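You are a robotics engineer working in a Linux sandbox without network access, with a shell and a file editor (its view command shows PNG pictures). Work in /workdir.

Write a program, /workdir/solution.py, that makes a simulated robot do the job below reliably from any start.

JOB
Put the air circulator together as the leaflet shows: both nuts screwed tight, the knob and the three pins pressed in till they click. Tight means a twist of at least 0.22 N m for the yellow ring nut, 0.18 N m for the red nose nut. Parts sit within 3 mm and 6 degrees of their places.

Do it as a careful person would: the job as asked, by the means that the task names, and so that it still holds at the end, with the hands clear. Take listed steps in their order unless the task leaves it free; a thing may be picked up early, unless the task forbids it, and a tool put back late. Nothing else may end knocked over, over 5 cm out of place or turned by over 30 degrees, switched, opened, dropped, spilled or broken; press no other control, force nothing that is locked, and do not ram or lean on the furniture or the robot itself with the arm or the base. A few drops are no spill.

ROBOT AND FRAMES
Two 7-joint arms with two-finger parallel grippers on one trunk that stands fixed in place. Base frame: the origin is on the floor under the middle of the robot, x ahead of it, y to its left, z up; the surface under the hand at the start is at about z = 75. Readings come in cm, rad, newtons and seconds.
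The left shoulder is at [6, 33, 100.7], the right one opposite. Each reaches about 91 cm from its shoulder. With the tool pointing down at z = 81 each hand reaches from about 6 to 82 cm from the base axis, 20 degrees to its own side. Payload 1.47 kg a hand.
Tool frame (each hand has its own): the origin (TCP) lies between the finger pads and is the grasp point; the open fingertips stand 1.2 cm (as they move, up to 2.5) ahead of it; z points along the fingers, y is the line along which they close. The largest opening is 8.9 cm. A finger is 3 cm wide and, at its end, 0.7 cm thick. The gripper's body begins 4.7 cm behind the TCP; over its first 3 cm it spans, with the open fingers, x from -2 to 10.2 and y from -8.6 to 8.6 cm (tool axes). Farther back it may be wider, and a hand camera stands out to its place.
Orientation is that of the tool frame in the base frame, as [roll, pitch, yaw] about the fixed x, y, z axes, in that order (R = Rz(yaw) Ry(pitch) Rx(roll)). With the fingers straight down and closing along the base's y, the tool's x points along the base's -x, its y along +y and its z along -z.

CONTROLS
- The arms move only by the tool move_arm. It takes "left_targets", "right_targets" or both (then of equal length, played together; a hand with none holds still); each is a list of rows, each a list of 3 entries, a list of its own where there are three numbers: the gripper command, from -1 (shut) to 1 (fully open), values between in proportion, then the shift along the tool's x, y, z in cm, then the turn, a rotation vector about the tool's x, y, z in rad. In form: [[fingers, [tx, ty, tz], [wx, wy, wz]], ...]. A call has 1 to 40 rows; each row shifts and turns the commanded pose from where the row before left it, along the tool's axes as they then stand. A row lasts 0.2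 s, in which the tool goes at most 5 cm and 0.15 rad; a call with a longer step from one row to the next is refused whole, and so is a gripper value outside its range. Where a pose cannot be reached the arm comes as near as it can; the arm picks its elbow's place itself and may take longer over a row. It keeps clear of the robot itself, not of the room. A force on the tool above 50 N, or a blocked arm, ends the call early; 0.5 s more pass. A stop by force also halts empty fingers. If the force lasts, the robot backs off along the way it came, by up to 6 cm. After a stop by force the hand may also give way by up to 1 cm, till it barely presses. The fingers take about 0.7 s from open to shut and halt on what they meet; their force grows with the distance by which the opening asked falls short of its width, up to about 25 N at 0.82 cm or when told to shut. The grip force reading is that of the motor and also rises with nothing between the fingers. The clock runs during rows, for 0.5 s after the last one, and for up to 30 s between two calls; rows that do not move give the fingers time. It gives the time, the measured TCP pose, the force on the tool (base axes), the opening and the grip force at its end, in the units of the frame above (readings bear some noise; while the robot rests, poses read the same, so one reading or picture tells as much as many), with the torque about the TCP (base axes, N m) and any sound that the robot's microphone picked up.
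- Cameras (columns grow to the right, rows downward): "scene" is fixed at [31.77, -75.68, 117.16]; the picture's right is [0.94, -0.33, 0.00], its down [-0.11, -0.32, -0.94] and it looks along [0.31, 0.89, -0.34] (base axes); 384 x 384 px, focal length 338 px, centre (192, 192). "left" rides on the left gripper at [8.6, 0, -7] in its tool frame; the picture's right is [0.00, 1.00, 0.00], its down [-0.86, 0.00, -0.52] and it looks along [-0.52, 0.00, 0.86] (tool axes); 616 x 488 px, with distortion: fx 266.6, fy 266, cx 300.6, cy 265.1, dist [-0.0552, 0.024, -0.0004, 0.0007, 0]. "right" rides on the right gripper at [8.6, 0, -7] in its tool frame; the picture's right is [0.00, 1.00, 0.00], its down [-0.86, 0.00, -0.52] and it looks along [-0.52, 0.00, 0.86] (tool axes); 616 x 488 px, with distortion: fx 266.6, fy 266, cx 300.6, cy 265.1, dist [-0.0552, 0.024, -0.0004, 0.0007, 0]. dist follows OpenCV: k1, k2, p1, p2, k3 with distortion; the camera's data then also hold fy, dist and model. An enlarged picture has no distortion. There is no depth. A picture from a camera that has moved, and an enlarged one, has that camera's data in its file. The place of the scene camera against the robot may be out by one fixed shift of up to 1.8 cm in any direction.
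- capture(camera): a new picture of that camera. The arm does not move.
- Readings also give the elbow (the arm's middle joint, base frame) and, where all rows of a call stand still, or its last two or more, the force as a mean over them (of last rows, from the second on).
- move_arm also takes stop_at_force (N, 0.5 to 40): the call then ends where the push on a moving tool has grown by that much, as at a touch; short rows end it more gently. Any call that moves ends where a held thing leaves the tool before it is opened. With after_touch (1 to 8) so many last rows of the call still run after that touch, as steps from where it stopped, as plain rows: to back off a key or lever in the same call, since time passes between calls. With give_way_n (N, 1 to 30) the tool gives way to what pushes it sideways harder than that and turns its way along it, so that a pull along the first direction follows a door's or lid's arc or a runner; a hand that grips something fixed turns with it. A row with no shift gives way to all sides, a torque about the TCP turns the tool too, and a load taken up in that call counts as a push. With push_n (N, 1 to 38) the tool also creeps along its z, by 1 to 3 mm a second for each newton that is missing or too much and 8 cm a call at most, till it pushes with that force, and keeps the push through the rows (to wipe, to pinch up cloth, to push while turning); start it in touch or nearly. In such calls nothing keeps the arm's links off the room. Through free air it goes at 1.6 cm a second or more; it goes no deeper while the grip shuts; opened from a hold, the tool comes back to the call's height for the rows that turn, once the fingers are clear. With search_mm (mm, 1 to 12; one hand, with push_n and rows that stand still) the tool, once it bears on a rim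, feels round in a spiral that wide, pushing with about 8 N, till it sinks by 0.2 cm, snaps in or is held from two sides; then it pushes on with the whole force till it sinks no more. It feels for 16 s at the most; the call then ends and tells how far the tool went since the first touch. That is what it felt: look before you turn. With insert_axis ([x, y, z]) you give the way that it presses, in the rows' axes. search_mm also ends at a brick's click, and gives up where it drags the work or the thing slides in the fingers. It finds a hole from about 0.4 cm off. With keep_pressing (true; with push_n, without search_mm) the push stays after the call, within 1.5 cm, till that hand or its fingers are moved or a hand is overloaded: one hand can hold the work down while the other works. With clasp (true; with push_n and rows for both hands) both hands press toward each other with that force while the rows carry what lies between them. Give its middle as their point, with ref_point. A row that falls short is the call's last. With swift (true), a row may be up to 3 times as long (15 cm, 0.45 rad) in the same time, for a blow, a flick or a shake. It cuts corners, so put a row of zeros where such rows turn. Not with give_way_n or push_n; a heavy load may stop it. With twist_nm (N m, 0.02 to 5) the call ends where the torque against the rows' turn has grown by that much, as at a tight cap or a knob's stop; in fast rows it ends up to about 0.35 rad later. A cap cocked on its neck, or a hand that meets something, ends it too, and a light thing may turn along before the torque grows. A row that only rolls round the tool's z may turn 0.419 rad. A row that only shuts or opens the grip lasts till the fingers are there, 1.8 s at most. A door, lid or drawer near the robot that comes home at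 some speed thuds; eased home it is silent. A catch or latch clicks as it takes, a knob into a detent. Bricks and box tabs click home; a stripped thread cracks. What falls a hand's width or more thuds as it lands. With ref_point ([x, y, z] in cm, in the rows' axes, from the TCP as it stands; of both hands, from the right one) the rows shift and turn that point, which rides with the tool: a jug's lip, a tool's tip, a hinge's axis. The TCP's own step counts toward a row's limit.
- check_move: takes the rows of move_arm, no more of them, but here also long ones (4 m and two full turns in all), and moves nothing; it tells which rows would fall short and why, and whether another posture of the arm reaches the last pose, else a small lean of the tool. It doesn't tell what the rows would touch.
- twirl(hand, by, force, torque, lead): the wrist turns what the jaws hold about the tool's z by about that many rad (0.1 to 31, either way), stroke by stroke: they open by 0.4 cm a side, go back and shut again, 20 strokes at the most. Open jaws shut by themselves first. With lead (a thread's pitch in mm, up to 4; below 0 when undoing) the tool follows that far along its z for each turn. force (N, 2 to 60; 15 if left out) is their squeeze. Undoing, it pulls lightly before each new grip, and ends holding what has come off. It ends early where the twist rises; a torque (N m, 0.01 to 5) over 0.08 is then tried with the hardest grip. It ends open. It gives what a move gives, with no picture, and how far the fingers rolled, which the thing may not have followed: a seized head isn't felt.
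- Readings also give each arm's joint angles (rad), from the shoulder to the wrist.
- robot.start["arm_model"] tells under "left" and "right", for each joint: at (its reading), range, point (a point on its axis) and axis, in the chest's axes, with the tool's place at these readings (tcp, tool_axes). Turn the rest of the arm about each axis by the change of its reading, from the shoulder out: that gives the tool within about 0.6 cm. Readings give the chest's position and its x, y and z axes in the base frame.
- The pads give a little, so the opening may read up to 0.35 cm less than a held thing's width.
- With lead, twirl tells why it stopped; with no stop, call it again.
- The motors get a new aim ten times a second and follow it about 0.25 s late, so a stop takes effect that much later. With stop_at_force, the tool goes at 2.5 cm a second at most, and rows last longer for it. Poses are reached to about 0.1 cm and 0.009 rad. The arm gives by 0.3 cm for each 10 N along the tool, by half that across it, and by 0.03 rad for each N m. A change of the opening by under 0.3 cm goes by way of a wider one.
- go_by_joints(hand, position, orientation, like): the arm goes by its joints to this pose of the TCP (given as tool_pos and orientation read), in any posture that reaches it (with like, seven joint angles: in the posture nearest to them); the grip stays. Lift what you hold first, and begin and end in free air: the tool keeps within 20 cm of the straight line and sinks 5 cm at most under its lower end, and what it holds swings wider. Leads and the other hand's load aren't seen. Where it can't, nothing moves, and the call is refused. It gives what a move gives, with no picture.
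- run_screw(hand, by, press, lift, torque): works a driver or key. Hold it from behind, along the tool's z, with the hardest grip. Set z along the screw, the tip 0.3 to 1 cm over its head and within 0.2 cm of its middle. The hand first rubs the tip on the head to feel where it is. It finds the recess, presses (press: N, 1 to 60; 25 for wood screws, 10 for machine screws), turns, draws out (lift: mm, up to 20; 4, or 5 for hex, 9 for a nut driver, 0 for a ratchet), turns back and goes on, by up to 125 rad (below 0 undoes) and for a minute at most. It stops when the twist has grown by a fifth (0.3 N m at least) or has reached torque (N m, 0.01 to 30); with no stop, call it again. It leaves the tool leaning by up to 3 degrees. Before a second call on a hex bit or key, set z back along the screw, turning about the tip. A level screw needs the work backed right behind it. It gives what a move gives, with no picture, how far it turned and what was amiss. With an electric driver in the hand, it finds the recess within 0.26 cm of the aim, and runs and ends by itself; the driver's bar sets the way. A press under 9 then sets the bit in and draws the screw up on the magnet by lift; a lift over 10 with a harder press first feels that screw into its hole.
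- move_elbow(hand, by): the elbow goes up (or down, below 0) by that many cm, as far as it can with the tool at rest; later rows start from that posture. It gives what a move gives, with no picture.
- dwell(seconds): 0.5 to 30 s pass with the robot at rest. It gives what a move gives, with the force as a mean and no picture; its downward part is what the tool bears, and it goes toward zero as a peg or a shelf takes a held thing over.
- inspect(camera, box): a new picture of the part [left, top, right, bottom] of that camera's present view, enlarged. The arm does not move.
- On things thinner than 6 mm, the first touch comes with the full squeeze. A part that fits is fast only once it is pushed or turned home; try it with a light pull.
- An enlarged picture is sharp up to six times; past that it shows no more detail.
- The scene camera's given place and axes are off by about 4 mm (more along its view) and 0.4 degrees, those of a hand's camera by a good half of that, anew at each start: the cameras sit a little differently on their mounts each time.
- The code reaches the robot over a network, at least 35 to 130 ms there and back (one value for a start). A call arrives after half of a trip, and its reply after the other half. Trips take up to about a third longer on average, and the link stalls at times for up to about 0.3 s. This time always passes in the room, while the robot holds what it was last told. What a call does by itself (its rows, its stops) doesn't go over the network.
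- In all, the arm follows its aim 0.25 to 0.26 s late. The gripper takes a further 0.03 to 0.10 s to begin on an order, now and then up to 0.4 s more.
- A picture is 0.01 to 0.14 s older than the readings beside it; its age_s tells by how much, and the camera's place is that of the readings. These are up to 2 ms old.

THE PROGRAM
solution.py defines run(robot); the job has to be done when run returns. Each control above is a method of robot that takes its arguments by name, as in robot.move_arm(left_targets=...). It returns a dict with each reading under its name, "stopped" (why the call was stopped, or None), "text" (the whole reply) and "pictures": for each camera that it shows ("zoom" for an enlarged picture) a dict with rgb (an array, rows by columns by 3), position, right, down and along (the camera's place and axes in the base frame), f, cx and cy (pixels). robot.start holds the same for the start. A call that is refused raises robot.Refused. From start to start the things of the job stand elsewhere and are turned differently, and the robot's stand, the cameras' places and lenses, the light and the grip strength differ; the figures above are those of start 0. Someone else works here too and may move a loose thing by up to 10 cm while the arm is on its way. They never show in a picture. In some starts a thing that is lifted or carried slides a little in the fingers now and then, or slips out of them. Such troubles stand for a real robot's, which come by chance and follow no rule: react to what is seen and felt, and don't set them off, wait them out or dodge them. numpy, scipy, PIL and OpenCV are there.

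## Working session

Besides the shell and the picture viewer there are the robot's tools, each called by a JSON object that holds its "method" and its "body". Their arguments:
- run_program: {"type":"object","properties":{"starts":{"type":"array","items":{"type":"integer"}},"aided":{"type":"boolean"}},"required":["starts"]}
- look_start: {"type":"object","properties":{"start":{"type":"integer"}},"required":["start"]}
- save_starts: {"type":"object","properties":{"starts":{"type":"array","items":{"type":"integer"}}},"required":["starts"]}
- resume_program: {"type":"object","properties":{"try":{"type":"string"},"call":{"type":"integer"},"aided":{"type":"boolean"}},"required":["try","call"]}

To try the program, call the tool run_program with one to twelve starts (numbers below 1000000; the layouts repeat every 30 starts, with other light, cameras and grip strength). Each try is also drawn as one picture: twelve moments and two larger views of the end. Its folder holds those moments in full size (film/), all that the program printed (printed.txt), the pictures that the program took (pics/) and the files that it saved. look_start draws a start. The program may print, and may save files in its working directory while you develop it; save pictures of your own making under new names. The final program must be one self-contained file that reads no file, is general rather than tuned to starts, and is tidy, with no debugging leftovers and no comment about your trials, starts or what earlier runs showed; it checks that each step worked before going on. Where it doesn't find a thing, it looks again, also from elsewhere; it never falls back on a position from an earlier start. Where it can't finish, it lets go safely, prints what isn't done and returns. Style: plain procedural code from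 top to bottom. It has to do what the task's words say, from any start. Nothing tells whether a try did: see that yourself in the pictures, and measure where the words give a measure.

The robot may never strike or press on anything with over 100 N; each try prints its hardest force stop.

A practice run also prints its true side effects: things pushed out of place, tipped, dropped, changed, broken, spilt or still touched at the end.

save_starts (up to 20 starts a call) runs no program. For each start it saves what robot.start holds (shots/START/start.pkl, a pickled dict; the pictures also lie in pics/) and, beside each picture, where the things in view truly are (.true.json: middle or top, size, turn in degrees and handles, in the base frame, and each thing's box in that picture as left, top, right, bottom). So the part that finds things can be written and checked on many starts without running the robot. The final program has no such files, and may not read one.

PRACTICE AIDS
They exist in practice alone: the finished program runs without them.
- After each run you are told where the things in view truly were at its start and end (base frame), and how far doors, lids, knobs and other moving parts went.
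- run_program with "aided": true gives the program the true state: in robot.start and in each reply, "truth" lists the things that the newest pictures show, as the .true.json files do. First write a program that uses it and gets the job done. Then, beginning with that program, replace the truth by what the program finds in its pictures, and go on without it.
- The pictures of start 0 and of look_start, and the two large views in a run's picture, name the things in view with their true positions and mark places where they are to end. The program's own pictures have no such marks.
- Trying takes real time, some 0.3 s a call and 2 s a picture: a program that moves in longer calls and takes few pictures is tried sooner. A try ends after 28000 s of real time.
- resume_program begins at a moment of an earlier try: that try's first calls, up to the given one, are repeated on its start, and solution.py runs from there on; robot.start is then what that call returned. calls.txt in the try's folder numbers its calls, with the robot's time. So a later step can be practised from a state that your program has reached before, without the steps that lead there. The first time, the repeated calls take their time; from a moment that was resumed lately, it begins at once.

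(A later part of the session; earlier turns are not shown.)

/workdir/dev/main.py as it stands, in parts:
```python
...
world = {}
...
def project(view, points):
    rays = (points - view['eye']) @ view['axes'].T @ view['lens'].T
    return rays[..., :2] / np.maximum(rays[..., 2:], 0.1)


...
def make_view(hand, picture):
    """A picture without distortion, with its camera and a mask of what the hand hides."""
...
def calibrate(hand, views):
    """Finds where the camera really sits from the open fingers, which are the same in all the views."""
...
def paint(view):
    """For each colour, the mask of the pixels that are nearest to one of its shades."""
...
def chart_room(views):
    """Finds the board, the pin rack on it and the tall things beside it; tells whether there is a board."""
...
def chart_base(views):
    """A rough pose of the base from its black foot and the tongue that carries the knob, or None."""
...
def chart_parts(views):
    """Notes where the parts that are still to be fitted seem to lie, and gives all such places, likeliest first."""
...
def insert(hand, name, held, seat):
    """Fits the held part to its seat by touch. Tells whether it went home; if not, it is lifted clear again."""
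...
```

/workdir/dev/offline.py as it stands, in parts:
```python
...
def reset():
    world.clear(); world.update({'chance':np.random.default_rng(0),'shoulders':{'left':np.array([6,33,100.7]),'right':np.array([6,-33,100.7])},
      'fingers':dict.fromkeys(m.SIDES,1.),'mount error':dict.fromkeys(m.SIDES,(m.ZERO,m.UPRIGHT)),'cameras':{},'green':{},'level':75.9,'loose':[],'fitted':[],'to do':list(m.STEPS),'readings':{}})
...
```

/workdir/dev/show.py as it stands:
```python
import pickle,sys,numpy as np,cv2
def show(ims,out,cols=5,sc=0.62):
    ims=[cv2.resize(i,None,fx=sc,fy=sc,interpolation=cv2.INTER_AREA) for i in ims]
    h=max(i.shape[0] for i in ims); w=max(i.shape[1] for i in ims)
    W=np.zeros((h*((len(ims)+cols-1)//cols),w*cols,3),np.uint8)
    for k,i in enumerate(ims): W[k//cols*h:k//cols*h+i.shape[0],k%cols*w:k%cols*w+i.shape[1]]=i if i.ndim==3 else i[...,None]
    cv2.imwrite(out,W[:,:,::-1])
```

{"method": "run_program", "body": {"starts": [20,21,22,23,24,25,26,27,28,29], "aided": false}}

```text
start 20: the program ran to its end; ended at 1112 s after 418 calls; force stops 0; side effects: none; picture: runs/040_start20/film.png
truly, at the start (base frame, cm): air circulator base middle [68.9, 3.1, 83.6], turned -90.0 degrees; white rear guard middle [76.7, 33.1, 78.2], turned -90.0 degrees; blue impeller middle [60.0, 22.0, 77.4], turned -90.0 degrees; black front guard middle [84.5, -33.5, 78.6], turned -101.0 degrees; grey speed knob middle [65.8, -42.6, 75.9], turned -158.0 degrees; yellow ring nut middle [61.7, 36.7, 76.6], turned 38.0 degrees; red nose nut middle [62.1, -13.2, 76.9], turned -152.0 degrees; orange push pin middle [58.5, -17.9, 77.2], turned 34.0 degrees; orange push pin middle [54.4, -22.0, 77.2], turned -150.0 degrees; orange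 push pin middle [55.0, -37.3, 77.2], turned -138.0 degrees; green work board middle [68.3, 3.1, 76.0], turned -90.0 degrees
truly, at the end (base frame, cm): air circulator base middle [64.8, 3.1, 83.6], turned -89.0 degrees; white rear guard middle [68.3, 3.2, 87.2], turned -89.0 degrees; blue impeller middle [67.5, 3.1, 88.6], turned -108.0 degrees; black front guard middle [68.2, 3.2, 91.8], turned -90.0 degrees; grey speed knob middle [55.0, 3.0, 78.8], turned -31.0 degrees; yellow ring nut middle [67.2, 3.2, 85.9], turned -27.0 degrees; red nose nut middle [67.2, 3.2, 91.1], turned -158.0 degrees; orange push pin middle [62.1, 11.9, 90.0], turned 27.0 degrees; orange push pin middle [62.3, -5.6, 90.0], turned -85.0 degrees; base tier left snap bead middle [52.8, 70.1, 96.7], slid to 0.0 (shut 0.0, open 0.4); base tier left door middle [66.2, 50.6, 87.1], turned to 0.0 degrees (shut 0.0, open 150.0); base tier left side panel middle [52.7, 70.1, 87.2], turned to 90.0 degrees (shut 0.0, open 90.0); base tier front snap bead middle [77.1, 51.4, 96.7], slid to 0.0 (shut 0.0, open 0.4)
truly, parts that move: base tier left door turns from 0 (shut) to 150 (open) degrees: 0 at the start, 0 to 0 on the way, 0 at the end; base tier left side panel turns from 0 (shut) to 90 (open) degrees: 90 at the start, 90 to 90 on the way, 90 at the end; base tier front snap bead slides from 0 (shut) to 4 (open) mm: 0 at the start, 0 to 0 on the way, 0 at the end; base tier door frame turns from 0 (shut) to 90 (open) degrees: 90 at the start, 90 to 90 on the way, 90 at the end; base tier left snap bead slides from 0 (shut) to 4 (open) mm: 0 at the start, 0 to 0 on the way, 0 at the end; base tier right door turns from 0 (shut) to 150 (open) degrees: 0 at the start, 0 to 0 on the way,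 0 at the end
The air circulator is assembled.

start 21: the program ran to its end; ended at 892 s after 334 calls; force stops 0; side effects: none; picture: runs/040_start21/film.png
truly, at the start (base frame, cm): air circulator base middle [64.6, 11.0, 83.6], turned -90.0 degrees; white rear guard middle [72.5, 41.0, 78.2], turned -90.0 degrees; blue impeller middle [55.8, 30.0, 77.4], turned -90.0 degrees; black front guard middle [78.2, -24.7, 78.6], turned -25.0 degrees; grey speed knob middle [44.9, 16.0, 76.8], turned 12.0 degrees; yellow ring nut middle [51.0, 45.0, 76.6], turned -117.0 degrees; red nose nut middle [46.6, -7.4, 76.9], turned 23.0 degrees; orange push pin middle [60.4, -38.5, 76.3], turned 112.0 degrees; orange push pin middle [57.8, -29.6, 77.2], turned 9.0 degrees; orange push pin middle [49.4, -3.1, 77.2], turned 116.0 degrees
truly, at the end (base frame, cm): air circulator base middle [64.6, 11.0, 83.6], turned -90.0 degrees; white rear guard middle [68.0, 10.9, 87.2], turned -90.0 degrees; blue impeller middle [67.3, 10.9, 88.6], turned -99.0 degrees; black front guard middle [66.5, 11.8, 91.8], turned 30.0 degrees; grey speed knob middle [54.8, 11.0, 78.8], turned -14.0 degrees; yellow ring nut middle [67.0, 11.0, 85.9], turned -164.0 degrees; red nose nut middle [67.0, 11.0, 91.1], turned 84.0 degrees; orange push pin middle [62.0, 2.2, 90.0], turned 177.0 degrees; orange push pin middle [77.1, 11.0, 90.0], turned 47.0 degrees; orange push pin middle [62.0, 19.7, 90.0], turned 99.0 degrees; base tier left door middle [59.9, 58.8, 87.1], turned to 0.0 degrees (shut 0.0, open 150.0); base tier front snap bead middle [70.8, 58.8, 96.7], slid to 0.0 (shut 0.0, open 0.4); base tier left side panel middle [47.9, 79.3, 87.2], turned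 to 90.0 degrees (shut 0.0, open 90.0)
truly, parts that move: base tier left door turns from 0 (shut) to 150 (open) degrees: 0 at the start, 0 to 0 on the way, 0 at the end; base tier left side panel turns from 0 (shut) to 90 (open) degrees: 90 at the start, 90 to 90 on the way, 90 at the end; base tier door frame turns from 0 (shut) to 90 (open) degrees: 90 at the start, 90 to 90 on the way, 90 at the end; base tier right door turns from 0 (shut) to 150 (open) degrees: 0 at the start, 0 to 0 on the way, 0 at the end; base tier front snap bead slides from 0 (shut) to 4 (open) mm: 0 at the start, 0 to 0 on the way, 0 at the end
The air circulator is assembled.

start 22: the program ran to its end; ended at 1102 s after 413 calls; force stops 0; side effects: none; picture: runs/040_start22/film.png
truly, at the start (base frame, cm): air circulator base middle [68.5, 4.7, 83.6], turned -90.0 degrees; white rear guard middle [76.4, 34.7, 78.2], turned -90.0 degrees; blue impeller middle [59.7, 23.7, 77.4], turned -90.0 degrees; black front guard middle [74.4, -20.4, 78.6], turned 3.0 degrees; grey speed knob middle [50.1, -35.3, 76.8], turned -162.0 degrees; yellow ring nut middle [55.7, 44.6, 76.6], turned -53.0 degrees; red nose nut middle [57.2, -17.2, 76.9], turned -41.0 degrees; orange push pin middle [49.7, 5.0, 77.2], turned -2.0 degrees; orange push pin middle [48.9, -14.3, 77.2], turned -12.0 degrees; orange push pin middle [48.2, -19.1, 77.2], turned -135.0 degrees; green work board middle [67.9, 4.7, 76.0], turned -90.0 degrees
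truly, at the end (base frame, cm): air circulator base middle [65.1, 4.8, 83.6], turned -89.0 degrees; white rear guard middle [68.5, 4.8, 87.2], turned -89.0 degrees; blue impeller middle [67.9, 4.7, 88.6], turned -100.0 degrees; black front guard middle [66.9, 5.6, 91.8], turned 30.0 degrees; grey speed knob middle [55.3, 4.7, 78.8], turned -118.0 degrees; yellow ring nut middle [67.5, 4.8, 85.9], turned -135.0 degrees; red nose nut middle [67.5, 4.8, 91.1], turned -17.0 degrees; orange push pin middle [62.3, 13.5, 90.0], turned -86.0 degrees; orange push pin middle [62.5, -4.0, 90.0], turned -94.0 degrees; base tier left snap bead middle [52.5, 71.7, 96.7], slid to 0.0 (shut 0.0, open 0.4); base tier left door middle [64.9, 51.5, 87.1], turned to 0.0 degrees (shut 0.0, open 150.0); base tier left side panel middle [52.3, 71.7, 87.2], turned to 90.0 degrees (shut 0.0, open 90.0); base tier front snap bead middle [75.8, 51.8, 96.7], slid to 0.0 (shut 0.0, open 0.4)
truly, parts that move: base tier left door turns from 0 (shut) to 150 (open) degrees: 0 at the start, 0 to 0 on the way, 0 at the end; base tier left side panel turns from 0 (shut) to 90 (open) degrees: 90 at the start, 90 to 90 on the way, 90 at the end; base tier door frame turns from 0 (shut) to 90 (open) degrees: 90 at the start, 90 to 90 on the way, 90 at the end; base tier front snap bead slides from 0 (shut) to 4 (open) mm: 0 at the start, 0 to 0 on the way, 0 at the end; base tier left snap bead slides from 0 (shut) to 4 (open) mm: 0 at the start, 0 to 0 on the way, 0 at the end; base tier right door turns from 0 (shut) to 150 (open) degrees: 0 at the start, 0 to 0 on the way, 0 at the end
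The air circulator is assembled.

start 23: the program ran to its end; ended at 945 s after 321 calls; force stops 0; side effects: none; picture: runs/040_start23/film.png
truly, at the start (base frame, cm): air circulator base middle [69.0, -4.0, 83.6], turned -90.0 degrees; white rear guard middle [77.2, 25.9, 78.2], turned -90.0 degrees; blue impeller middle [60.4, 15.1, 77.4], turned -90.0 degrees; black front guard middle [76.7, -34.1, 78.6], turned -90.0 degrees; grey speed knob middle [52.7, -28.0, 76.8], turned 84.0 degrees; yellow ring nut middle [50.8, 30.0, 76.6], turned 168.0 degrees; red nose nut middle [71.6, -18.3, 76.9], turned -77.0 degrees; orange push pin middle [50.3, -10.2, 77.2], turned -47.0 degrees; orange push pin middle [62.2, -40.1, 77.2], turned 0.0 degrees; orange push pin middle [64.2, -45.6, 77.2], turned 83.0 degrees
truly, at the end (base frame, cm): air circulator base middle [64.9, -4.2, 83.6], turned -91.0 degrees; white rear guard middle [68.3, -4.3, 87.2], turned -91.0 degrees; blue impeller middle [67.6, -4.3, 88.6], turned -105.0 degrees; black front guard middle [68.3, -4.3, 91.8], turned -91.0 degrees; grey speed knob middle [55.1, -4.0, 78.8], turned 155.0 degrees; yellow ring nut middle [67.3, -4.2, 85.9], turned 109.0 degrees; red nose nut middle [67.3, -4.2, 91.1], turned -18.0 degrees; orange push pin middle [62.3, 4.6, 90.0], turned -55.0 degrees; orange push pin middle [62.2, -12.9, 90.0], turned 164.0 degrees; base tier left snap bead middle [51.2, 63.8, 96.7], slid to 0.0 (shut 0.0, open 0.4); base tier left side panel middle [51.0, 63.8, 87.2], turned to 90.0 degrees (shut 0.0, open 90.0); base tier left door middle [63.6, 43.7, 87.1], turned to 0.0 degrees (shut 0.0, open 150.0); base tier front snap bead middle [74.5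, 43.9, 96.7], slid to 0.0 (shut 0.0, open 0.4); base tier door frame middle [74.5, 43.7, 84.6], turned to 90.0 degrees (shut 0.0, open 90.0)
truly, parts that move: base tier left side panel turns from 0 (shut) to 90 (open) degrees: 90 at the start, 90 to 90 on the way, 90 at the end; base tier left door turns from 0 (shut) to 150 (open) degrees: 0 at the start, 0 to 0 on the way, 0 at the end; base tier front snap bead slides from 0 (shut) to 4 (open) mm: 0 at the start, 0 to 0 on the way, 0 at the end; base tier door frame turns from 0 (shut) to 90 (open) degrees: 90 at the start, 90 to 90 on the way, 90 at the end; base tier right door turns from 0 (shut) to 150 (open) degrees: 0 at the start, 0 to 0 on the way, 0 at the end; base tier left snap bead slides from 0 (shut) to 4 (open) mm: 0 at the start, 0 to 0 on the way, 0 at the end
The air circulator is assembled.

start 24: the program ran to its end; ended at 964 s after 350 calls; force stops 0; side effects: none; picture: runs/040_start24/film.png
truly, at the start (base frame, cm): air circulator base middle [69.2, 10.5, 83.6], turned 101.0 degrees; white rear guard middle [72.5, 46.0, 78.2], turned -90.0 degrees; blue impeller middle [52.1, 38.3, 77.4], turned 98.0 degrees; black front guard middle [78.0, -17.2, 78.6], turned -89.0 degrees; grey speed knob middle [49.5, 5.5, 76.8], turned -76.0 degrees; yellow ring nut middle [47.2, 54.7, 76.6], turned 127.0 degrees; red nose nut middle [44.6, 20.9, 76.9], turned -140.0 degrees; orange push pin middle [53.4, -7.8, 77.2], turned 132.0 degrees; orange push pin middle [47.0, -13.6, 77.2], turned 34.0 degrees; orange push pin middle [60.1, -12.8, 77.2], turned 84.0 degrees; base tier left door middle [60.5, 63.6, 87.1], turned to 0.0 degrees (shut 0.0, open 150.0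); green work board middle [64.0, 16.0, 76.0], turned -90.0 degrees; base tier front snap bead middle [71.4, 63.8, 96.7], slid to 0.0 (shut 0.0, open 0.4)
truly, at the end (base frame, cm): air circulator base middle [69.1, 10.5, 83.6], turned 101.0 degrees; white rear guard middle [67.5, 9.4, 87.2], turned -140.0 degrees; blue impeller middle [66.5, 10.2, 88.6], turned 63.0 degrees; black front guard middle [67.2, 11.1, 91.8], turned -20.0 degrees; grey speed knob middle [78.8, 12.4, 78.8], turned -2.0 degrees; yellow ring nut middle [66.8, 10.1, 85.9], turned 84.0 degrees; red nose nut middle [66.8, 10.1, 91.1], turned -150.0 degrees; orange push pin middle [56.9, 8.3, 90.1], turned -137.0 degrees; orange push pin middle [70.2, 19.7, 90.0], turned -165.0 degrees; base tier left door middle [60.5, 63.6, 87.1], turned to 0.0 degrees (shut 0.0, open 150.0)
truly, parts that move: base tier left door turns from 0 (shut) to 150 (open) degrees: 0 at the start, 0 to 0 on the way, 0 at the end; base tier front snap bead slides from 0 (shut) to 4 (open) mm: 0 at the start, 0 to 0 on the way, 0 at the end; base tier door frame turns from 0 (shut) to 90 (open) degrees: 90 at the start, 90 to 90 on the way, 90 at the end; base tier right door turns from 0 (shut) to 150 (open) degrees: 0 at the start, 0 to 0 on the way, 0 at the end; base tier left side panel turns from 0 (shut) to 90 (open) degrees: 90 at the start, 90 to 90 on the way, 90 at the end
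The air circulator is assembled.

start 25: the program ran to its end; ended at 2313 s after 1045 calls; force stops 0; side effects: none; picture: runs/040_start25/film.png
truly, at the start (base frame, cm): air circulator base middle [64.6, 16.0, 83.6], turned -90.0 degrees; white rear guard middle [72.5, 46.0, 78.2], turned -90.0 degrees; blue impeller middle [55.8, 35.0, 77.4], turned -90.0 degrees; black front guard middle [72.5, -14.0, 78.6], turned -90.0 degrees; grey speed knob middle [50.7, -10.6, 76.8], turned 1.0 degrees; yellow ring nut middle [46.7, 48.2, 76.6], turned -66.0 degrees; red nose nut middle [48.2, -3.1, 76.9], turned 92.0 degrees; orange push pin middle [48.2, 9.5, 77.2], turned -162.0 degrees; orange push pin middle [63.7, -35.9, 76.3], turned -157.0 degrees; orange push pin middle [59.2, -14.6, 77.2], turned -13.0 degrees
truly, at the end (base frame, cm): air circulator base middle [64.6, 16.0, 83.6], turned -90.0 degrees; white rear guard middle [72.5, 46.0, 78.2], turned -90.0 degrees; blue impeller middle [55.8, 35.0, 77.4], turned -90.0 degrees; black front guard middle [72.5, -14.0, 78.6], turned -90.0 degrees; grey speed knob middle [50.7, -10.6, 76.8], turned 1.0 degrees; yellow ring nut middle [46.7, 48.2, 76.6], turned -66.0 degrees; red nose nut middle [48.2, -3.1, 76.9], turned 92.0 degrees; orange push pin middle [48.2, 9.5, 77.2], turned -162.0 degrees; orange push pin middle [63.7, -35.9, 76.3], turned -157.0 degrees; orange push pin middle [59.2, -14.6, 77.2], turned -13.0 degrees; base tier left door middle [59.1, 63.3, 87.1], turned to 0.0 degrees (shut 0.0, open 150.0)
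truly, parts that move: base tier left door turns from 0 (shut) to 150 (open) degrees: 0 at the start, 0 to 0 on the way, 0 at the end; base tier front snap bead slides from 0 (shut) to 4 (open) mm: 0 at the start, 0 to 0 on the way, 0 at the end; base tier door frame turns from 0 (shut) to 90 (open) degrees: 90 at the start, 90 to 90 on the way, 90 at the end; base tier right door turns from 0 (shut) to 150 (open) degrees: 0 at the start, 0 to 0 on the way, 0 at the end
Not fitted: knob, rear guard, ring nut, impeller, nose nut, front guard, pin, pin, pin

start 26: the program ran to its end; ended at 1001 s after 369 calls; force stops 0; side effects: none; picture: runs/040_start26/film.png
truly, at the start (base frame, cm): air circulator base middle [64.6, 1.0, 83.6], turned -90.0 degrees; white rear guard middle [72.5, 31.0, 78.2], turned -90.0 degrees; blue impeller middle [55.8, 20.0, 77.4], turned -90.0 degrees; black front guard middle [77.6, -33.8, 78.6], turned -164.0 degrees; grey speed knob middle [55.6, -23.6, 76.8], turned 161.0 degrees; yellow ring nut middle [53.1, 40.6, 76.6], turned 48.0 degrees; red nose nut middle [46.8, -39.8, 76.9], turned 63.0 degrees; orange push pin middle [62.8, -22.2, 77.2], turned 61.0 degrees; orange push pin middle [59.4, -31.2, 77.2], turned -71.0 degrees; orange push pin middle [64.2, -50.7, 76.3], turned -51.0 degrees; green work board middle [64.0, 1.0, 76.0], turned -90.0 degrees
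truly, at the end (base frame, cm): air circulator base middle [63.3, 1.2, 83.6], turned -89.0 degrees; white rear guard middle [65.2, 0.4, 87.2], turned 151.0 degrees; blue impeller middle [66.0, 1.3, 88.6], turned -96.0 degrees; black front guard middle [66.6, 1.3, 91.8], turned -89.0 degrees; grey speed knob middle [53.5, 1.1, 78.8], turned 129.0 degrees; yellow ring nut middle [65.7, 1.3, 85.9], turned 52.0 degrees; red nose nut middle [65.7, 1.3, 91.1], turned 80.0 degrees; orange push pin middle [60.4, 9.9, 90.0], turned 45.0 degrees; orange push pin middle [60.8, -7.5, 90.0], turned 28.0 degrees; base tier left snap bead middle [47.6, 69.2, 96.7], slid to 0.0 (shut 0.0, open 0.4); base tier left door middle [59.7, 48.9, 87.1], turned to 0.0 degrees (shut 0.0, open 150.0); base tier left side panel middle [47.5, 69.2, 87.2], turned to 90.0 degrees (shut 0.0, open 90.0); base tier front snap bead middle [70.6, 48.9, 96.7], slid to 0.0 (shut 0.0, open 0.4); base tier door frame middle [70.6, 48.7, 84.6], turned to 90.0 degrees (shut 0.0, open 90.0)
truly, parts that move: base tier left door turns from 0 (shut) to 150 (open) degrees: 0 at the start, 0 to 0 on the way, 0 at the end; base tier left side panel turns from 0 (shut) to 90 (open) degrees: 90 at the start, 90 to 90 on the way, 90 at the end; base tier front snap bead slides from 0 (shut) to 4 (open) mm: 0 at the start, 0 to 0 on the way, 0 at the end; base tier door frame turns from 0 (shut) to 90 (open) degrees: 90 at the start, 90 to 90 on the way, 90 at the end; base tier right door turns from 0 (shut) to 150 (open) degrees: 0 at the start, 0 to 0 on the way, 0 at the end; base tier left snap bead slides from 0 (shut) to 4 (open) mm: 0 at the start, 0 to 0 on the way, 0 at the end
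The air circulator is assembled.

start 27: the program ran to its end; ended at 981 s after 342 calls; force stops 0; side effects: none; picture: runs/040_start27/film.png
truly, at the start (base frame, cm): air circulator base middle [69.5, 10.9, 83.6], turned -90.0 degrees; white rear guard middle [77.5, 40.9, 78.2], turned -90.0 degrees; blue impeller middle [57.2, 34.3, 77.4], turned -84.0 degrees; black front guard middle [78.5, -23.8, 78.6], turned 8.0 degrees; grey speed knob middle [67.7, -3.3, 76.8], turned -75.0 degrees; yellow ring nut middle [70.3, 25.9, 76.6], turned 23.0 degrees; red nose nut middle [49.8, -4.7, 76.9], turned -164.0 degrees; orange push pin middle [60.1, -13.2, 77.2], turned -103.0 degrees; orange push pin middle [52.6, -14.0, 77.2], turned -69.0 degrees; orange push pin middle [49.7, -28.8, 77.2], turned 121.0 degrees
truly, at the end (base frame, cm): air circulator base middle [67.5, 10.8, 83.6], turned -90.0 degrees; white rear guard middle [70.9, 10.8, 87.2], turned -90.0 degrees; blue impeller middle [70.1, 10.9, 88.6], turned -94.0 degrees; black front guard middle [69.4, 11.8, 91.8], turned 31.0 degrees; grey speed knob middle [57.7, 10.8, 78.8], turned -92.0 degrees; yellow ring nut middle [69.9, 10.9, 85.9], turned -131.0 degrees; red nose nut middle [69.9, 10.9, 91.1], turned -146.0 degrees; orange push pin middle [64.8, 19.5, 90.0], turned -87.0 degrees; orange push pin middle [64.9, 2.0, 90.0], turned 177.0 degrees; base tier left door middle [63.6, 58.7, 87.1], turned to 0.0 degrees (shut 0.0, open 150.0); base tier front snap bead middle [74.5, 58.9, 96.7], slid to 0.0 (shut 0.0, open 0.4); base tier left side panel middle [51.0, 78.8, 87.2], turned to 90.0 degrees (shut 0.0, open 90.0)
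truly, parts that move: base tier left door turns from 0 (shut) to 150 (open) degrees: 0 at the start, 0 to 0 on the way, 0 at the end; base tier front snap bead slides from 0 (shut) to 4 (open) mm: 0 at the start, 0 to 0 on the way, 0 at the end; base tier left side panel turns from 0 (shut) to 90 (open) degrees: 90 at the start, 90 to 90 on the way, 90 at the end; base tier door frame turns from 0 (shut) to 90 (open) degrees: 90 at the start, 90 to 90 on the way, 90 at the end; base tier right door turns from 0 (shut) to 150 (open) degrees: 0 at the start, 0 to 0 on the way, 0 at the end
The air circulator is assembled.

start 28: the program ran to its end; ended at 994 s after 378 calls; force stops 0; side effects: none; picture: runs/040_start28/film.png
truly, at the start (base frame, cm): air circulator base middle [67.0, -7.3, 83.6], turned 101.0 degrees; white rear guard middle [72.5, 31.0, 78.2], turned -90.0 degrees; blue impeller middle [51.5, 23.6, 77.4], turned 86.0 degrees; black front guard middle [72.1, -34.8, 78.6], turned -116.0 degrees; grey speed knob middle [44.5, -13.9, 76.8], turned 79.0 degrees; yellow ring nut middle [54.3, 41.3, 76.6], turned 120.0 degrees; red nose nut middle [50.0, -24.8, 76.9], turned -91.0 degrees; orange push pin middle [49.6, -31.7, 77.2], turned -146.0 degrees; orange push pin middle [45.9, -28.6, 77.2], turned -43.0 degrees; orange push pin middle [44.9, -21.9, 77.2], turned -24.0 degrees; green work board middle [64.0, 1.0, 76.0], turned -90.0 degrees
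truly, at the end (base frame, cm): air circulator base middle [66.9, -7.3, 83.6], turned 101.0 degrees; white rear guard middle [65.3, -8.5, 87.2], turned -139.0 degrees; blue impeller middle [64.3, -7.6, 88.6], turned 75.0 degrees; black front guard middle [65.3, -8.5, 91.8], turned -139.0 degrees; grey speed knob middle [76.6, -5.4, 78.8], turned 88.0 degrees; yellow ring nut middle [64.6, -7.7, 85.9], turned 10.0 degrees; red nose nut middle [64.6, -7.7, 91.1], turned -43.0 degrees; orange push pin middle [67.9, 1.8, 90.0], turned -79.0 degrees; orange push pin middle [71.3, -15.3, 90.0], turned -53.0 degrees; orange push pin middle [54.8, -9.7, 90.0], turned -23.0 degrees; base tier left snap bead middle [46.2, 68.8, 96.7], slid to 0.0 (shut 0.0, open 0.4); base tier left door middle [58.6, 48.7, 87.1], turned to 0.0 degrees (shut 0.0, open 150.0); base tier left side panel middle [46.0, 68.8, 87.2], turned to 90.0 degrees (shut 0.0, open 90.0); base tier front snap bead middle [69.5, 48.9, 96.7], slid to 0.0 (shut 0.0, open 0.4); base tier door frame middle [69.5, 48.7, 84.6], turned to 90.0 degrees (shut 0.0, open 90.0)
truly, parts that move: base tier left door turns from 0 (shut) to 150 (open) degrees: 0 at the start, 0 to 0 on the way, 0 at the end; base tier left side panel turns from 0 (shut) to 90 (open) degrees: 90 at the start, 90 to 90 on the way, 90 at the end; base tier front snap bead slides from 0 (shut) to 4 (open) mm: 0 at the start, 0 to 0 on the way, 0 at the end; base tier door frame turns from 0 (shut) to 90 (open) degrees: 90 at the start, 90 to 90 on the way, 90 at the end; base tier right door turns from 0 (shut) to 150 (open) degrees: 0 at the start, 0 to 0 on the way, 0 at the end; base tier left snap bead slides from 0 (shut) to 4 (open)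 mm: 0 at the start, 0 to 0 on the way, 0 at the end
The air circulator is assembled.

start 29: the program ran to its end; ended at 954 s after 349 calls; force stops 0; side effects: none; picture: runs/040_start29/film.png
truly, at the start (base frame, cm): air circulator base middle [64.3, 7.1, 83.6], turned -90.0 degrees; white rear guard middle [72.4, 37.1, 78.2], turned -90.0 degrees; blue impeller middle [55.7, 26.2, 77.4], turned -90.0 degrees; black front guard middle [72.0, -30.0, 78.6], turned -177.0 degrees; grey speed knob middle [67.2, -10.0, 76.8], turned -10.0 degrees; yellow ring nut middle [57.6, 39.4, 76.6], turned 7.0 degrees; red nose nut middle [48.8, -29.2, 76.9], turned -98.0 degrees; orange push pin middle [45.1, -16.6, 77.2], turned -69.0 degrees; orange push pin middle [57.6, -28.8, 77.2], turned -125.0 degrees; orange push pin middle [49.6, -13.6, 77.2], turned -58.0 degrees; green work board middle [63.7, 7.1, 76.0], turned -90.0 degrees
truly, at the end (base frame, cm): air circulator base middle [64.4, 7.1, 83.6], turned -90.0 degrees; white rear guard middle [67.7, 7.0, 87.2], turned -90.0 degrees; blue impeller middle [67.0, 7.1, 88.6], turned -98.0 degrees; black front guard middle [67.7, 7.1, 91.8], turned -91.0 degrees; grey speed knob middle [54.6, 7.2, 78.8], turned -5.0 degrees; yellow ring nut middle [66.8, 7.1, 85.9], turned -22.0 degrees; red nose nut middle [66.8, 7.1, 91.1], turned -78.0 degrees; orange push pin middle [61.7, 15.8, 90.0], turned -107.0 degrees; orange push pin middle [61.6, -1.6, 90.0], turned -109.0 degrees; base tier left door middle [59.2, 57.8, 87.1], turned to 0.0 degrees (shut 0.0, open 150.0); base tier front snap bead middle [70.1, 57.8, 96.7], slid to 0.0 (shut 0.0, open 0.4); base tier left side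 panel middle [47.1, 78.2, 87.2], turned to 90.0 degrees (shut 0.0, open 90.0); base tier door frame middle [70.1, 57.5, 84.6], turned to 90.0 degrees (shut 0.0, open 90.0)
truly, parts that move: base tier left door turns from 0 (shut) to 150 (open) degrees: 0 at the start, 0 to 0 on the way, 0 at the end; base tier left side panel turns from 0 (shut) to 90 (open) degrees: 90 at the start, 90 to 90 on the way, 90 at the end; base tier door frame turns from 0 (shut) to 90 (open) degrees: 90 at the start, 90 to 90 on the way, 90 at the end; base tier right door turns from 0 (shut) to 150 (open) degrees: 0 at the start, 0 to 0 on the way, 0 at the end; base tier front snap bead slides from 0 (shut) to 4 (open) mm: 0 at the start, 0 to 0 on the way, 0 at the end
The air circulator is assembled.
```

View /workdir/runs/040_start25/film.png

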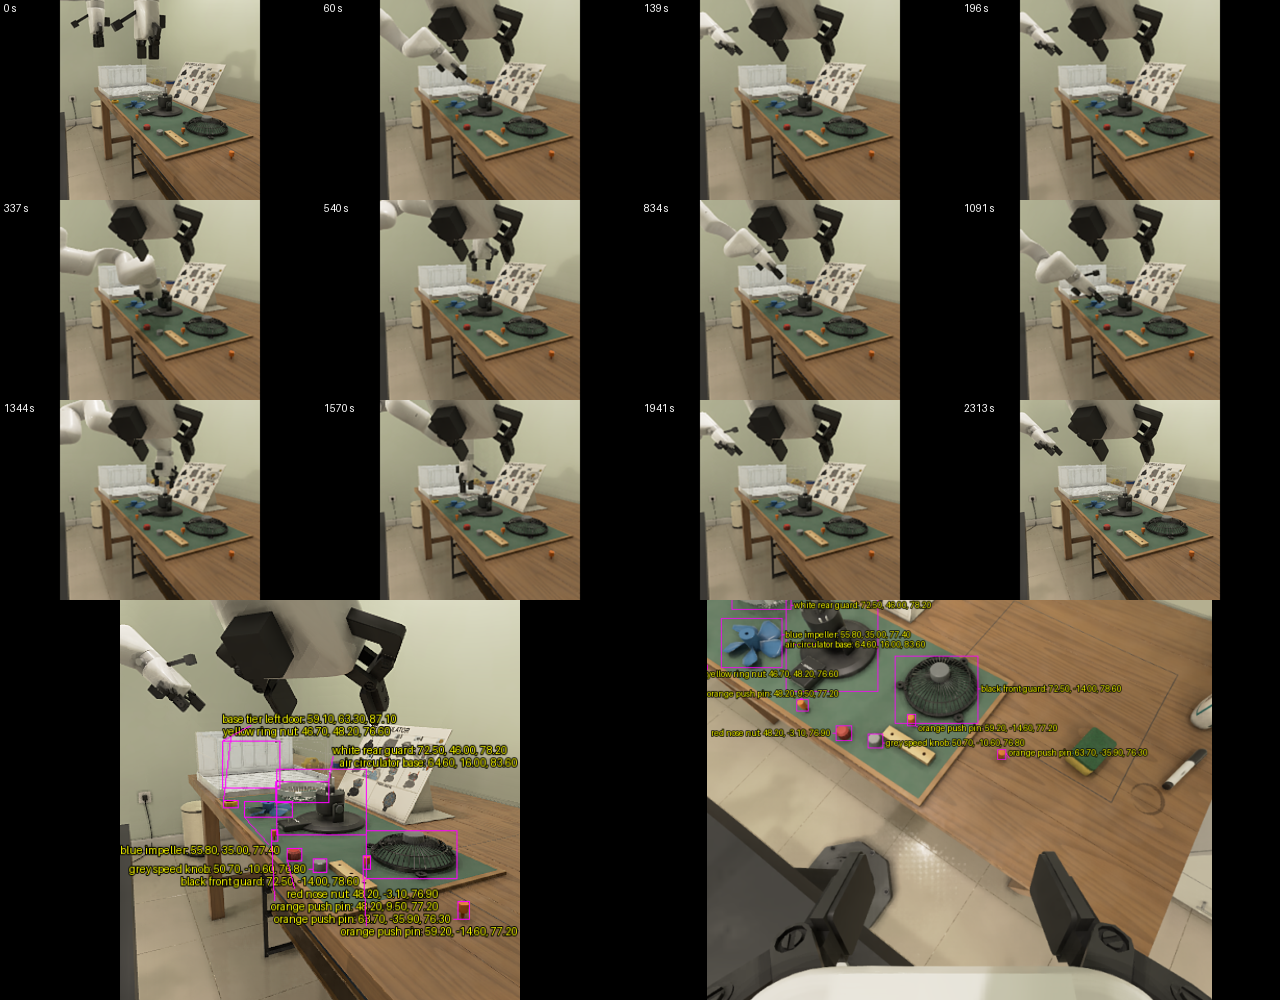

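```bash
cd /workdir; head -75 runs/040_start25/calls.txt | cut -c1-200; ls runs/040_start25/pics | head -40; ls runs/040_start25/pics | wc -l
```

```text
1 2.2 s go_by_joints
2 4.6 s go_by_joints
3 6.2 s move_arm
4 6.3 s capture
5 8.2 s move_arm
6 8.3 s capture
7 11.7 s move_arm
8 11.7 s capture
9 13.3 s move_arm
10 13.3 s capture
11 15.4 s move_arm
12 15.5 s capture
13 18.2 s move_arm
14 18.2 s capture
15 26.6 s move_arm
16 26.6 s inspect
17 30.6 s move_arm
18 30.7 s inspect
19 34.9 s move_arm
20 35.0 s capture
21 35.1 s capture
22 40.2 s move_arm
23 40.3 s inspect
24 43.5 s move_arm
25 43.5 s inspect
26 52.4 s move_arm
27 56.4 s go_by_joints
28 60.1 s move_arm
29 60.2 s inspect
30 64.2 s move_arm
31 64.2 s inspect
32 67.8 s move_arm
33 67.8 s inspect
34 72.0 s move_arm
35 72.1 s inspect
36 81.9 s move_arm
37 82.0 s inspect
38 86.1 s move_arm
39 86.2 s inspect
40 93.8 s move_arm
41 93.8 s inspect
42 101.4 s move_arm
43 101.5 s inspect
44 106.8 s move_elbow
45 113.5 s move_arm
46 115.1 s move_arm
47 115.2 s capture
48 117.1 s move_arm
49 117.2 s capture
50 119.3 s move_arm
51 119.4 s capture
52 122.9 s move_arm
53 123.0 s capture
54 126.5 s move_arm
55 126.6 s capture
56 128.1 s move_arm
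57 128.2 s capture
58 130.2 s move_arm
59 130.2 s capture
60 132.2 s move_arm
61 132.3 s capture
62 135.8 s move_arm
63 135.9 s capture
64 138.8 s move_arm
65 138.9 s capture
66 142.5 s go_by_joints
67 147.0 s move_arm
68 147.0 s inspect
69 151.0 s move_arm
70 151.1 s inspect
71 154.8 s move_arm
72 154.8 s inspect
73 159.0 s move_arm
74 159.1 s inspect
75 165.6 s move_arm
000_left.json
000_left.png
000_right.json
000_right.png
000_scene.json
000_scene.png
005_left.json
005_left.png
007_left.json
007_left.png
010_left.json
010_left.png
012_right.json
012_right.png
014_right.json
014_right.png
017_right.json
017_right.png
020_zoom.json
020_zoom.png
022_zoom.json
022_zoom.png
025_left.json
025_left.png
026_right.json
026_right.png
029_zoom.json
029_zoom.png
031_zoom.json
031_zoom.png
037_zoom.json
037_zoom.png
039_zoom.json
039_zoom.png
042_zoom.json
042_zoom.png
044_zoom.json
044_zoom.png
047_zoom.json
047_zoom.png
1002
```

```bash
cd /workdir; cat runs/040_start25/pics/029_zoom.json; cat runs/040_start25/pics/025_left.json; python3 - <<'E'
from PIL import Image, ImageDraw
import glob
fs=sorted(glob.glob('runs/040_start25/pics/*.png'))[3:23]
W=Image.new('RGB',(5*380,4*300))
for i,f in enumerate(fs):
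    im=Image.open(f).convert('RGB').resize((380,300)); ImageDraw.Draw(im).text((4,4),f.split('/')[-1],fill='magenta'); W.paste(im,(i%5*380,i//5*300))
W.save('/tmp/a.png')
E
```

```text
{"position": [75.95, -34.02, 94.24], "right": [0.8915, -0.453, -0.0009], "down": [-0.4254, -0.8366, -0.3452], "along": [0.1557, 0.3081, -0.9386], "f": 1383.8, "cx": 313.8, "cy": 456.5, "age_s": 0.082}{"position": [36.83, 41.47, 119.02], "right": [-0.5628, -0.8266, 0.003], "down": [-0.8002, 0.5439, -0.2529], "along": [0.2074, -0.1448, -0.9675], "f": 266.6, "cx": 300.6, "cy": 265.1, "fy": 266.0, "dist": [-0.0552, 0.024, -0.0004, 0.0007, 0], "model": "radial", "age_s": 0.081}
```

View /tmp/a.png

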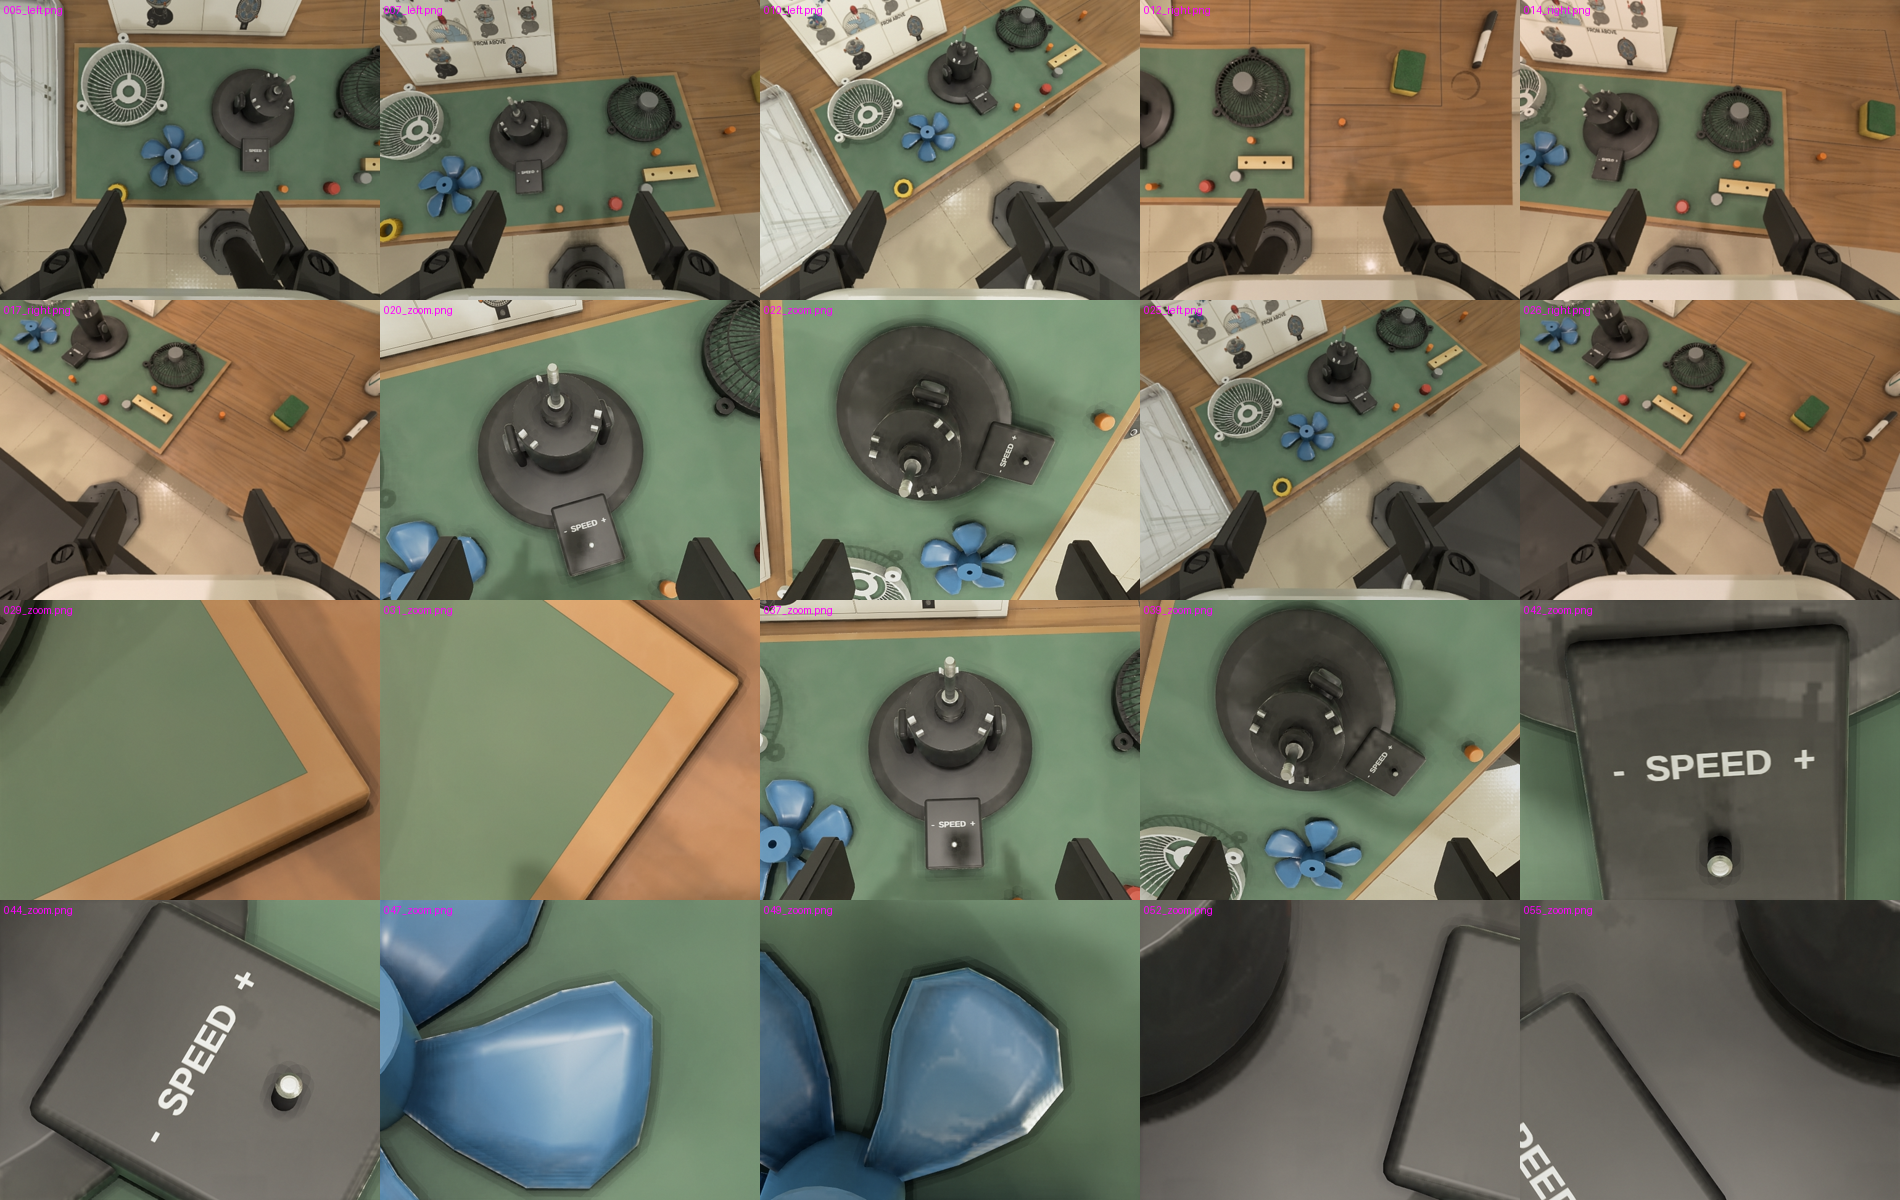

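```bash
cd /workdir; cat > dev/replay.py <<'E'
import sys; sys.path.insert(0,'/workdir/dev')
import numpy as np, pickle, glob, json, cv2, os, re
import main as m
from main import world
from offline import reset
np.set_printoptions(precision=2,suppress=True,linewidth=200)
_s=pickle.load(open('/workdir/shots/0/start.pkl','rb'))
def _mount(h):
    p=_s['pictures'][h]; R=m.Rotation.from_euler('xyz',_s[h+'_orientation']).as_matrix()
    A=m.Rotation.from_matrix([p['right'],p['down'],p['along']]).as_matrix()
    return R.T@(np.array(p['position'])-_s[h+'_tool_pos']), A@R
MOUNT={h:_mount(h) for h in m.SIDES}
def view(f,h):
    p=json.load(open(f[:-4]+'.json')); p['rgb']=cv2.imread(f)[...,::-1].copy()
    A=m.Rotation.from_matrix([p['right'],p['down'],p['along']]).as_matrix(); R=A.T@MOUNT[h][1]
    world['readings'].update({h+'_tool_pos':np.array(p['position'])-R@MOUNT[h][0],h+'_orientation':m.Rotation.from_matrix(R).as_euler('xyz'),h+'_grip_width':8.88})
    return m.make_view(h,p)
def load(run):
    reset(); fs=[f for f in sorted(glob.glob('/workdir/runs/%s/pics/*.png'%run),key=lambda f:int(os.path.basename(f).split('_')[0])) if re.search('_(left|right).png',f) and '/000_' not in f][:6]
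    V=[view(f,f.split('_')[-1][:-4]) for f in fs]
    for h in m.SIDES: m.calibrate(h,[v for v in V if v['hand']==h])
    m.chart_room(V); world['base']=m.chart_base(V)
    return V
PAL=np.array([(60,140,80),(150,100,60),(240,200,120),(200,190,170),(255,255,255),(0,0,0),(0,80,255),(255,0,0),(255,130,0),(255,255,0)],np.uint8)
def painted(v): return PAL[np.argmax(list(m.paint(v).values()),0)]
if __name__=='__main__':
    V=load(sys.argv[1]); print(world['green'],world['base'][0])
    for vs in (V,V[2::3]):
        for k,ps in m.chart_parts(vs).items(): print(k,[(p[:2].round(1).tolist(),round(float(s),2)) for p,s in ps])
    P=np.array([float(x) for x in sys.argv[2:5]]); ims=[]
    for v in V:
        u=m.project(v,P).round().astype(int)
        if (u>30).all() and u[0]<586 and u[1]<458:
            print(v['hand'],u,v['tones'][u[1]-2:u[1]+3,u[0]-2:u[0]+3].mean((0,1))-world['green'][v['hand']])
            c=lambda im: cv2.resize(im[u[1]-30:u[1]+30,u[0]-30:u[0]+30],None,fx=5,fy=5,interpolation=cv2.INTER_NEAREST)
            ims.append(np.vstack([c(v['rgb']),c(painted(v))]))
    cv2.imwrite('/tmp/a.png',np.hstack(ims)[...,::-1])
E
python3 dev/replay.py 040_start25 50.7 -10.6 77.6
```

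```text
{'left': array([-0.18, -0.22,  1.84], dtype=float32), 'right': array([-0.29, -0.44,  1.73], dtype=float32)} [67.31 15.88 75.9 ]
impeller [([55.5, 34.2], 1.11)]
rear guard [([71.0, 45.5], 0.76), ([78.5, -23.5], 0.28), ([70.9, 1.2], 0.23)]
front guard [([71.4, -14.1], 0.85), ([58.4, 19.3], 0.31), ([49.0, 59.0], 0.23)]
ring nut [([46.7, 48.1], 1.0)]
nose nut [([48.2, -3.1], 0.96), ([53.8, -21.4], 0.45), ([53.8, -14.2], 0.45)]
knob []
pin [([48.1, 9.4], 0.71), ([59.0, -14.7], 0.66), ([63.5, -35.7], 0.25)]
impeller [([55.3, 34.2], 1.15)]
rear guard [([70.7, 45.9], 0.83), ([76.5, 5.9], 0.38), ([77.8, -23.0], 0.35)]
front guard [([71.5, -14.2], 0.81), ([75.4, 13.6], 0.35), ([82.3, 36.8], 0.3)]
ring nut [([46.7, 48.2], 1.0)]
nose nut [([48.1, -3.1], 0.96), ([82.3, 2.9], 0.64), ([94.2, -1.6], 0.51)]
knob [([80.2, -25.3], 0.34), ([78.9, 22.8], 0.19)]
pin [([48.1, 9.5], 0.84), ([59.0, -14.6], 0.74), ([63.4, -35.9], 0.37)]
left [433 308] [0.19 0.14 0.15]
left [489 111] [0.2  0.14 0.21]
right [151 286] [0.38 0.35 0.35]
right [319 323] [0.38 0.34 0.33]
right [203 166] [0.38 0.34 0.34]
```

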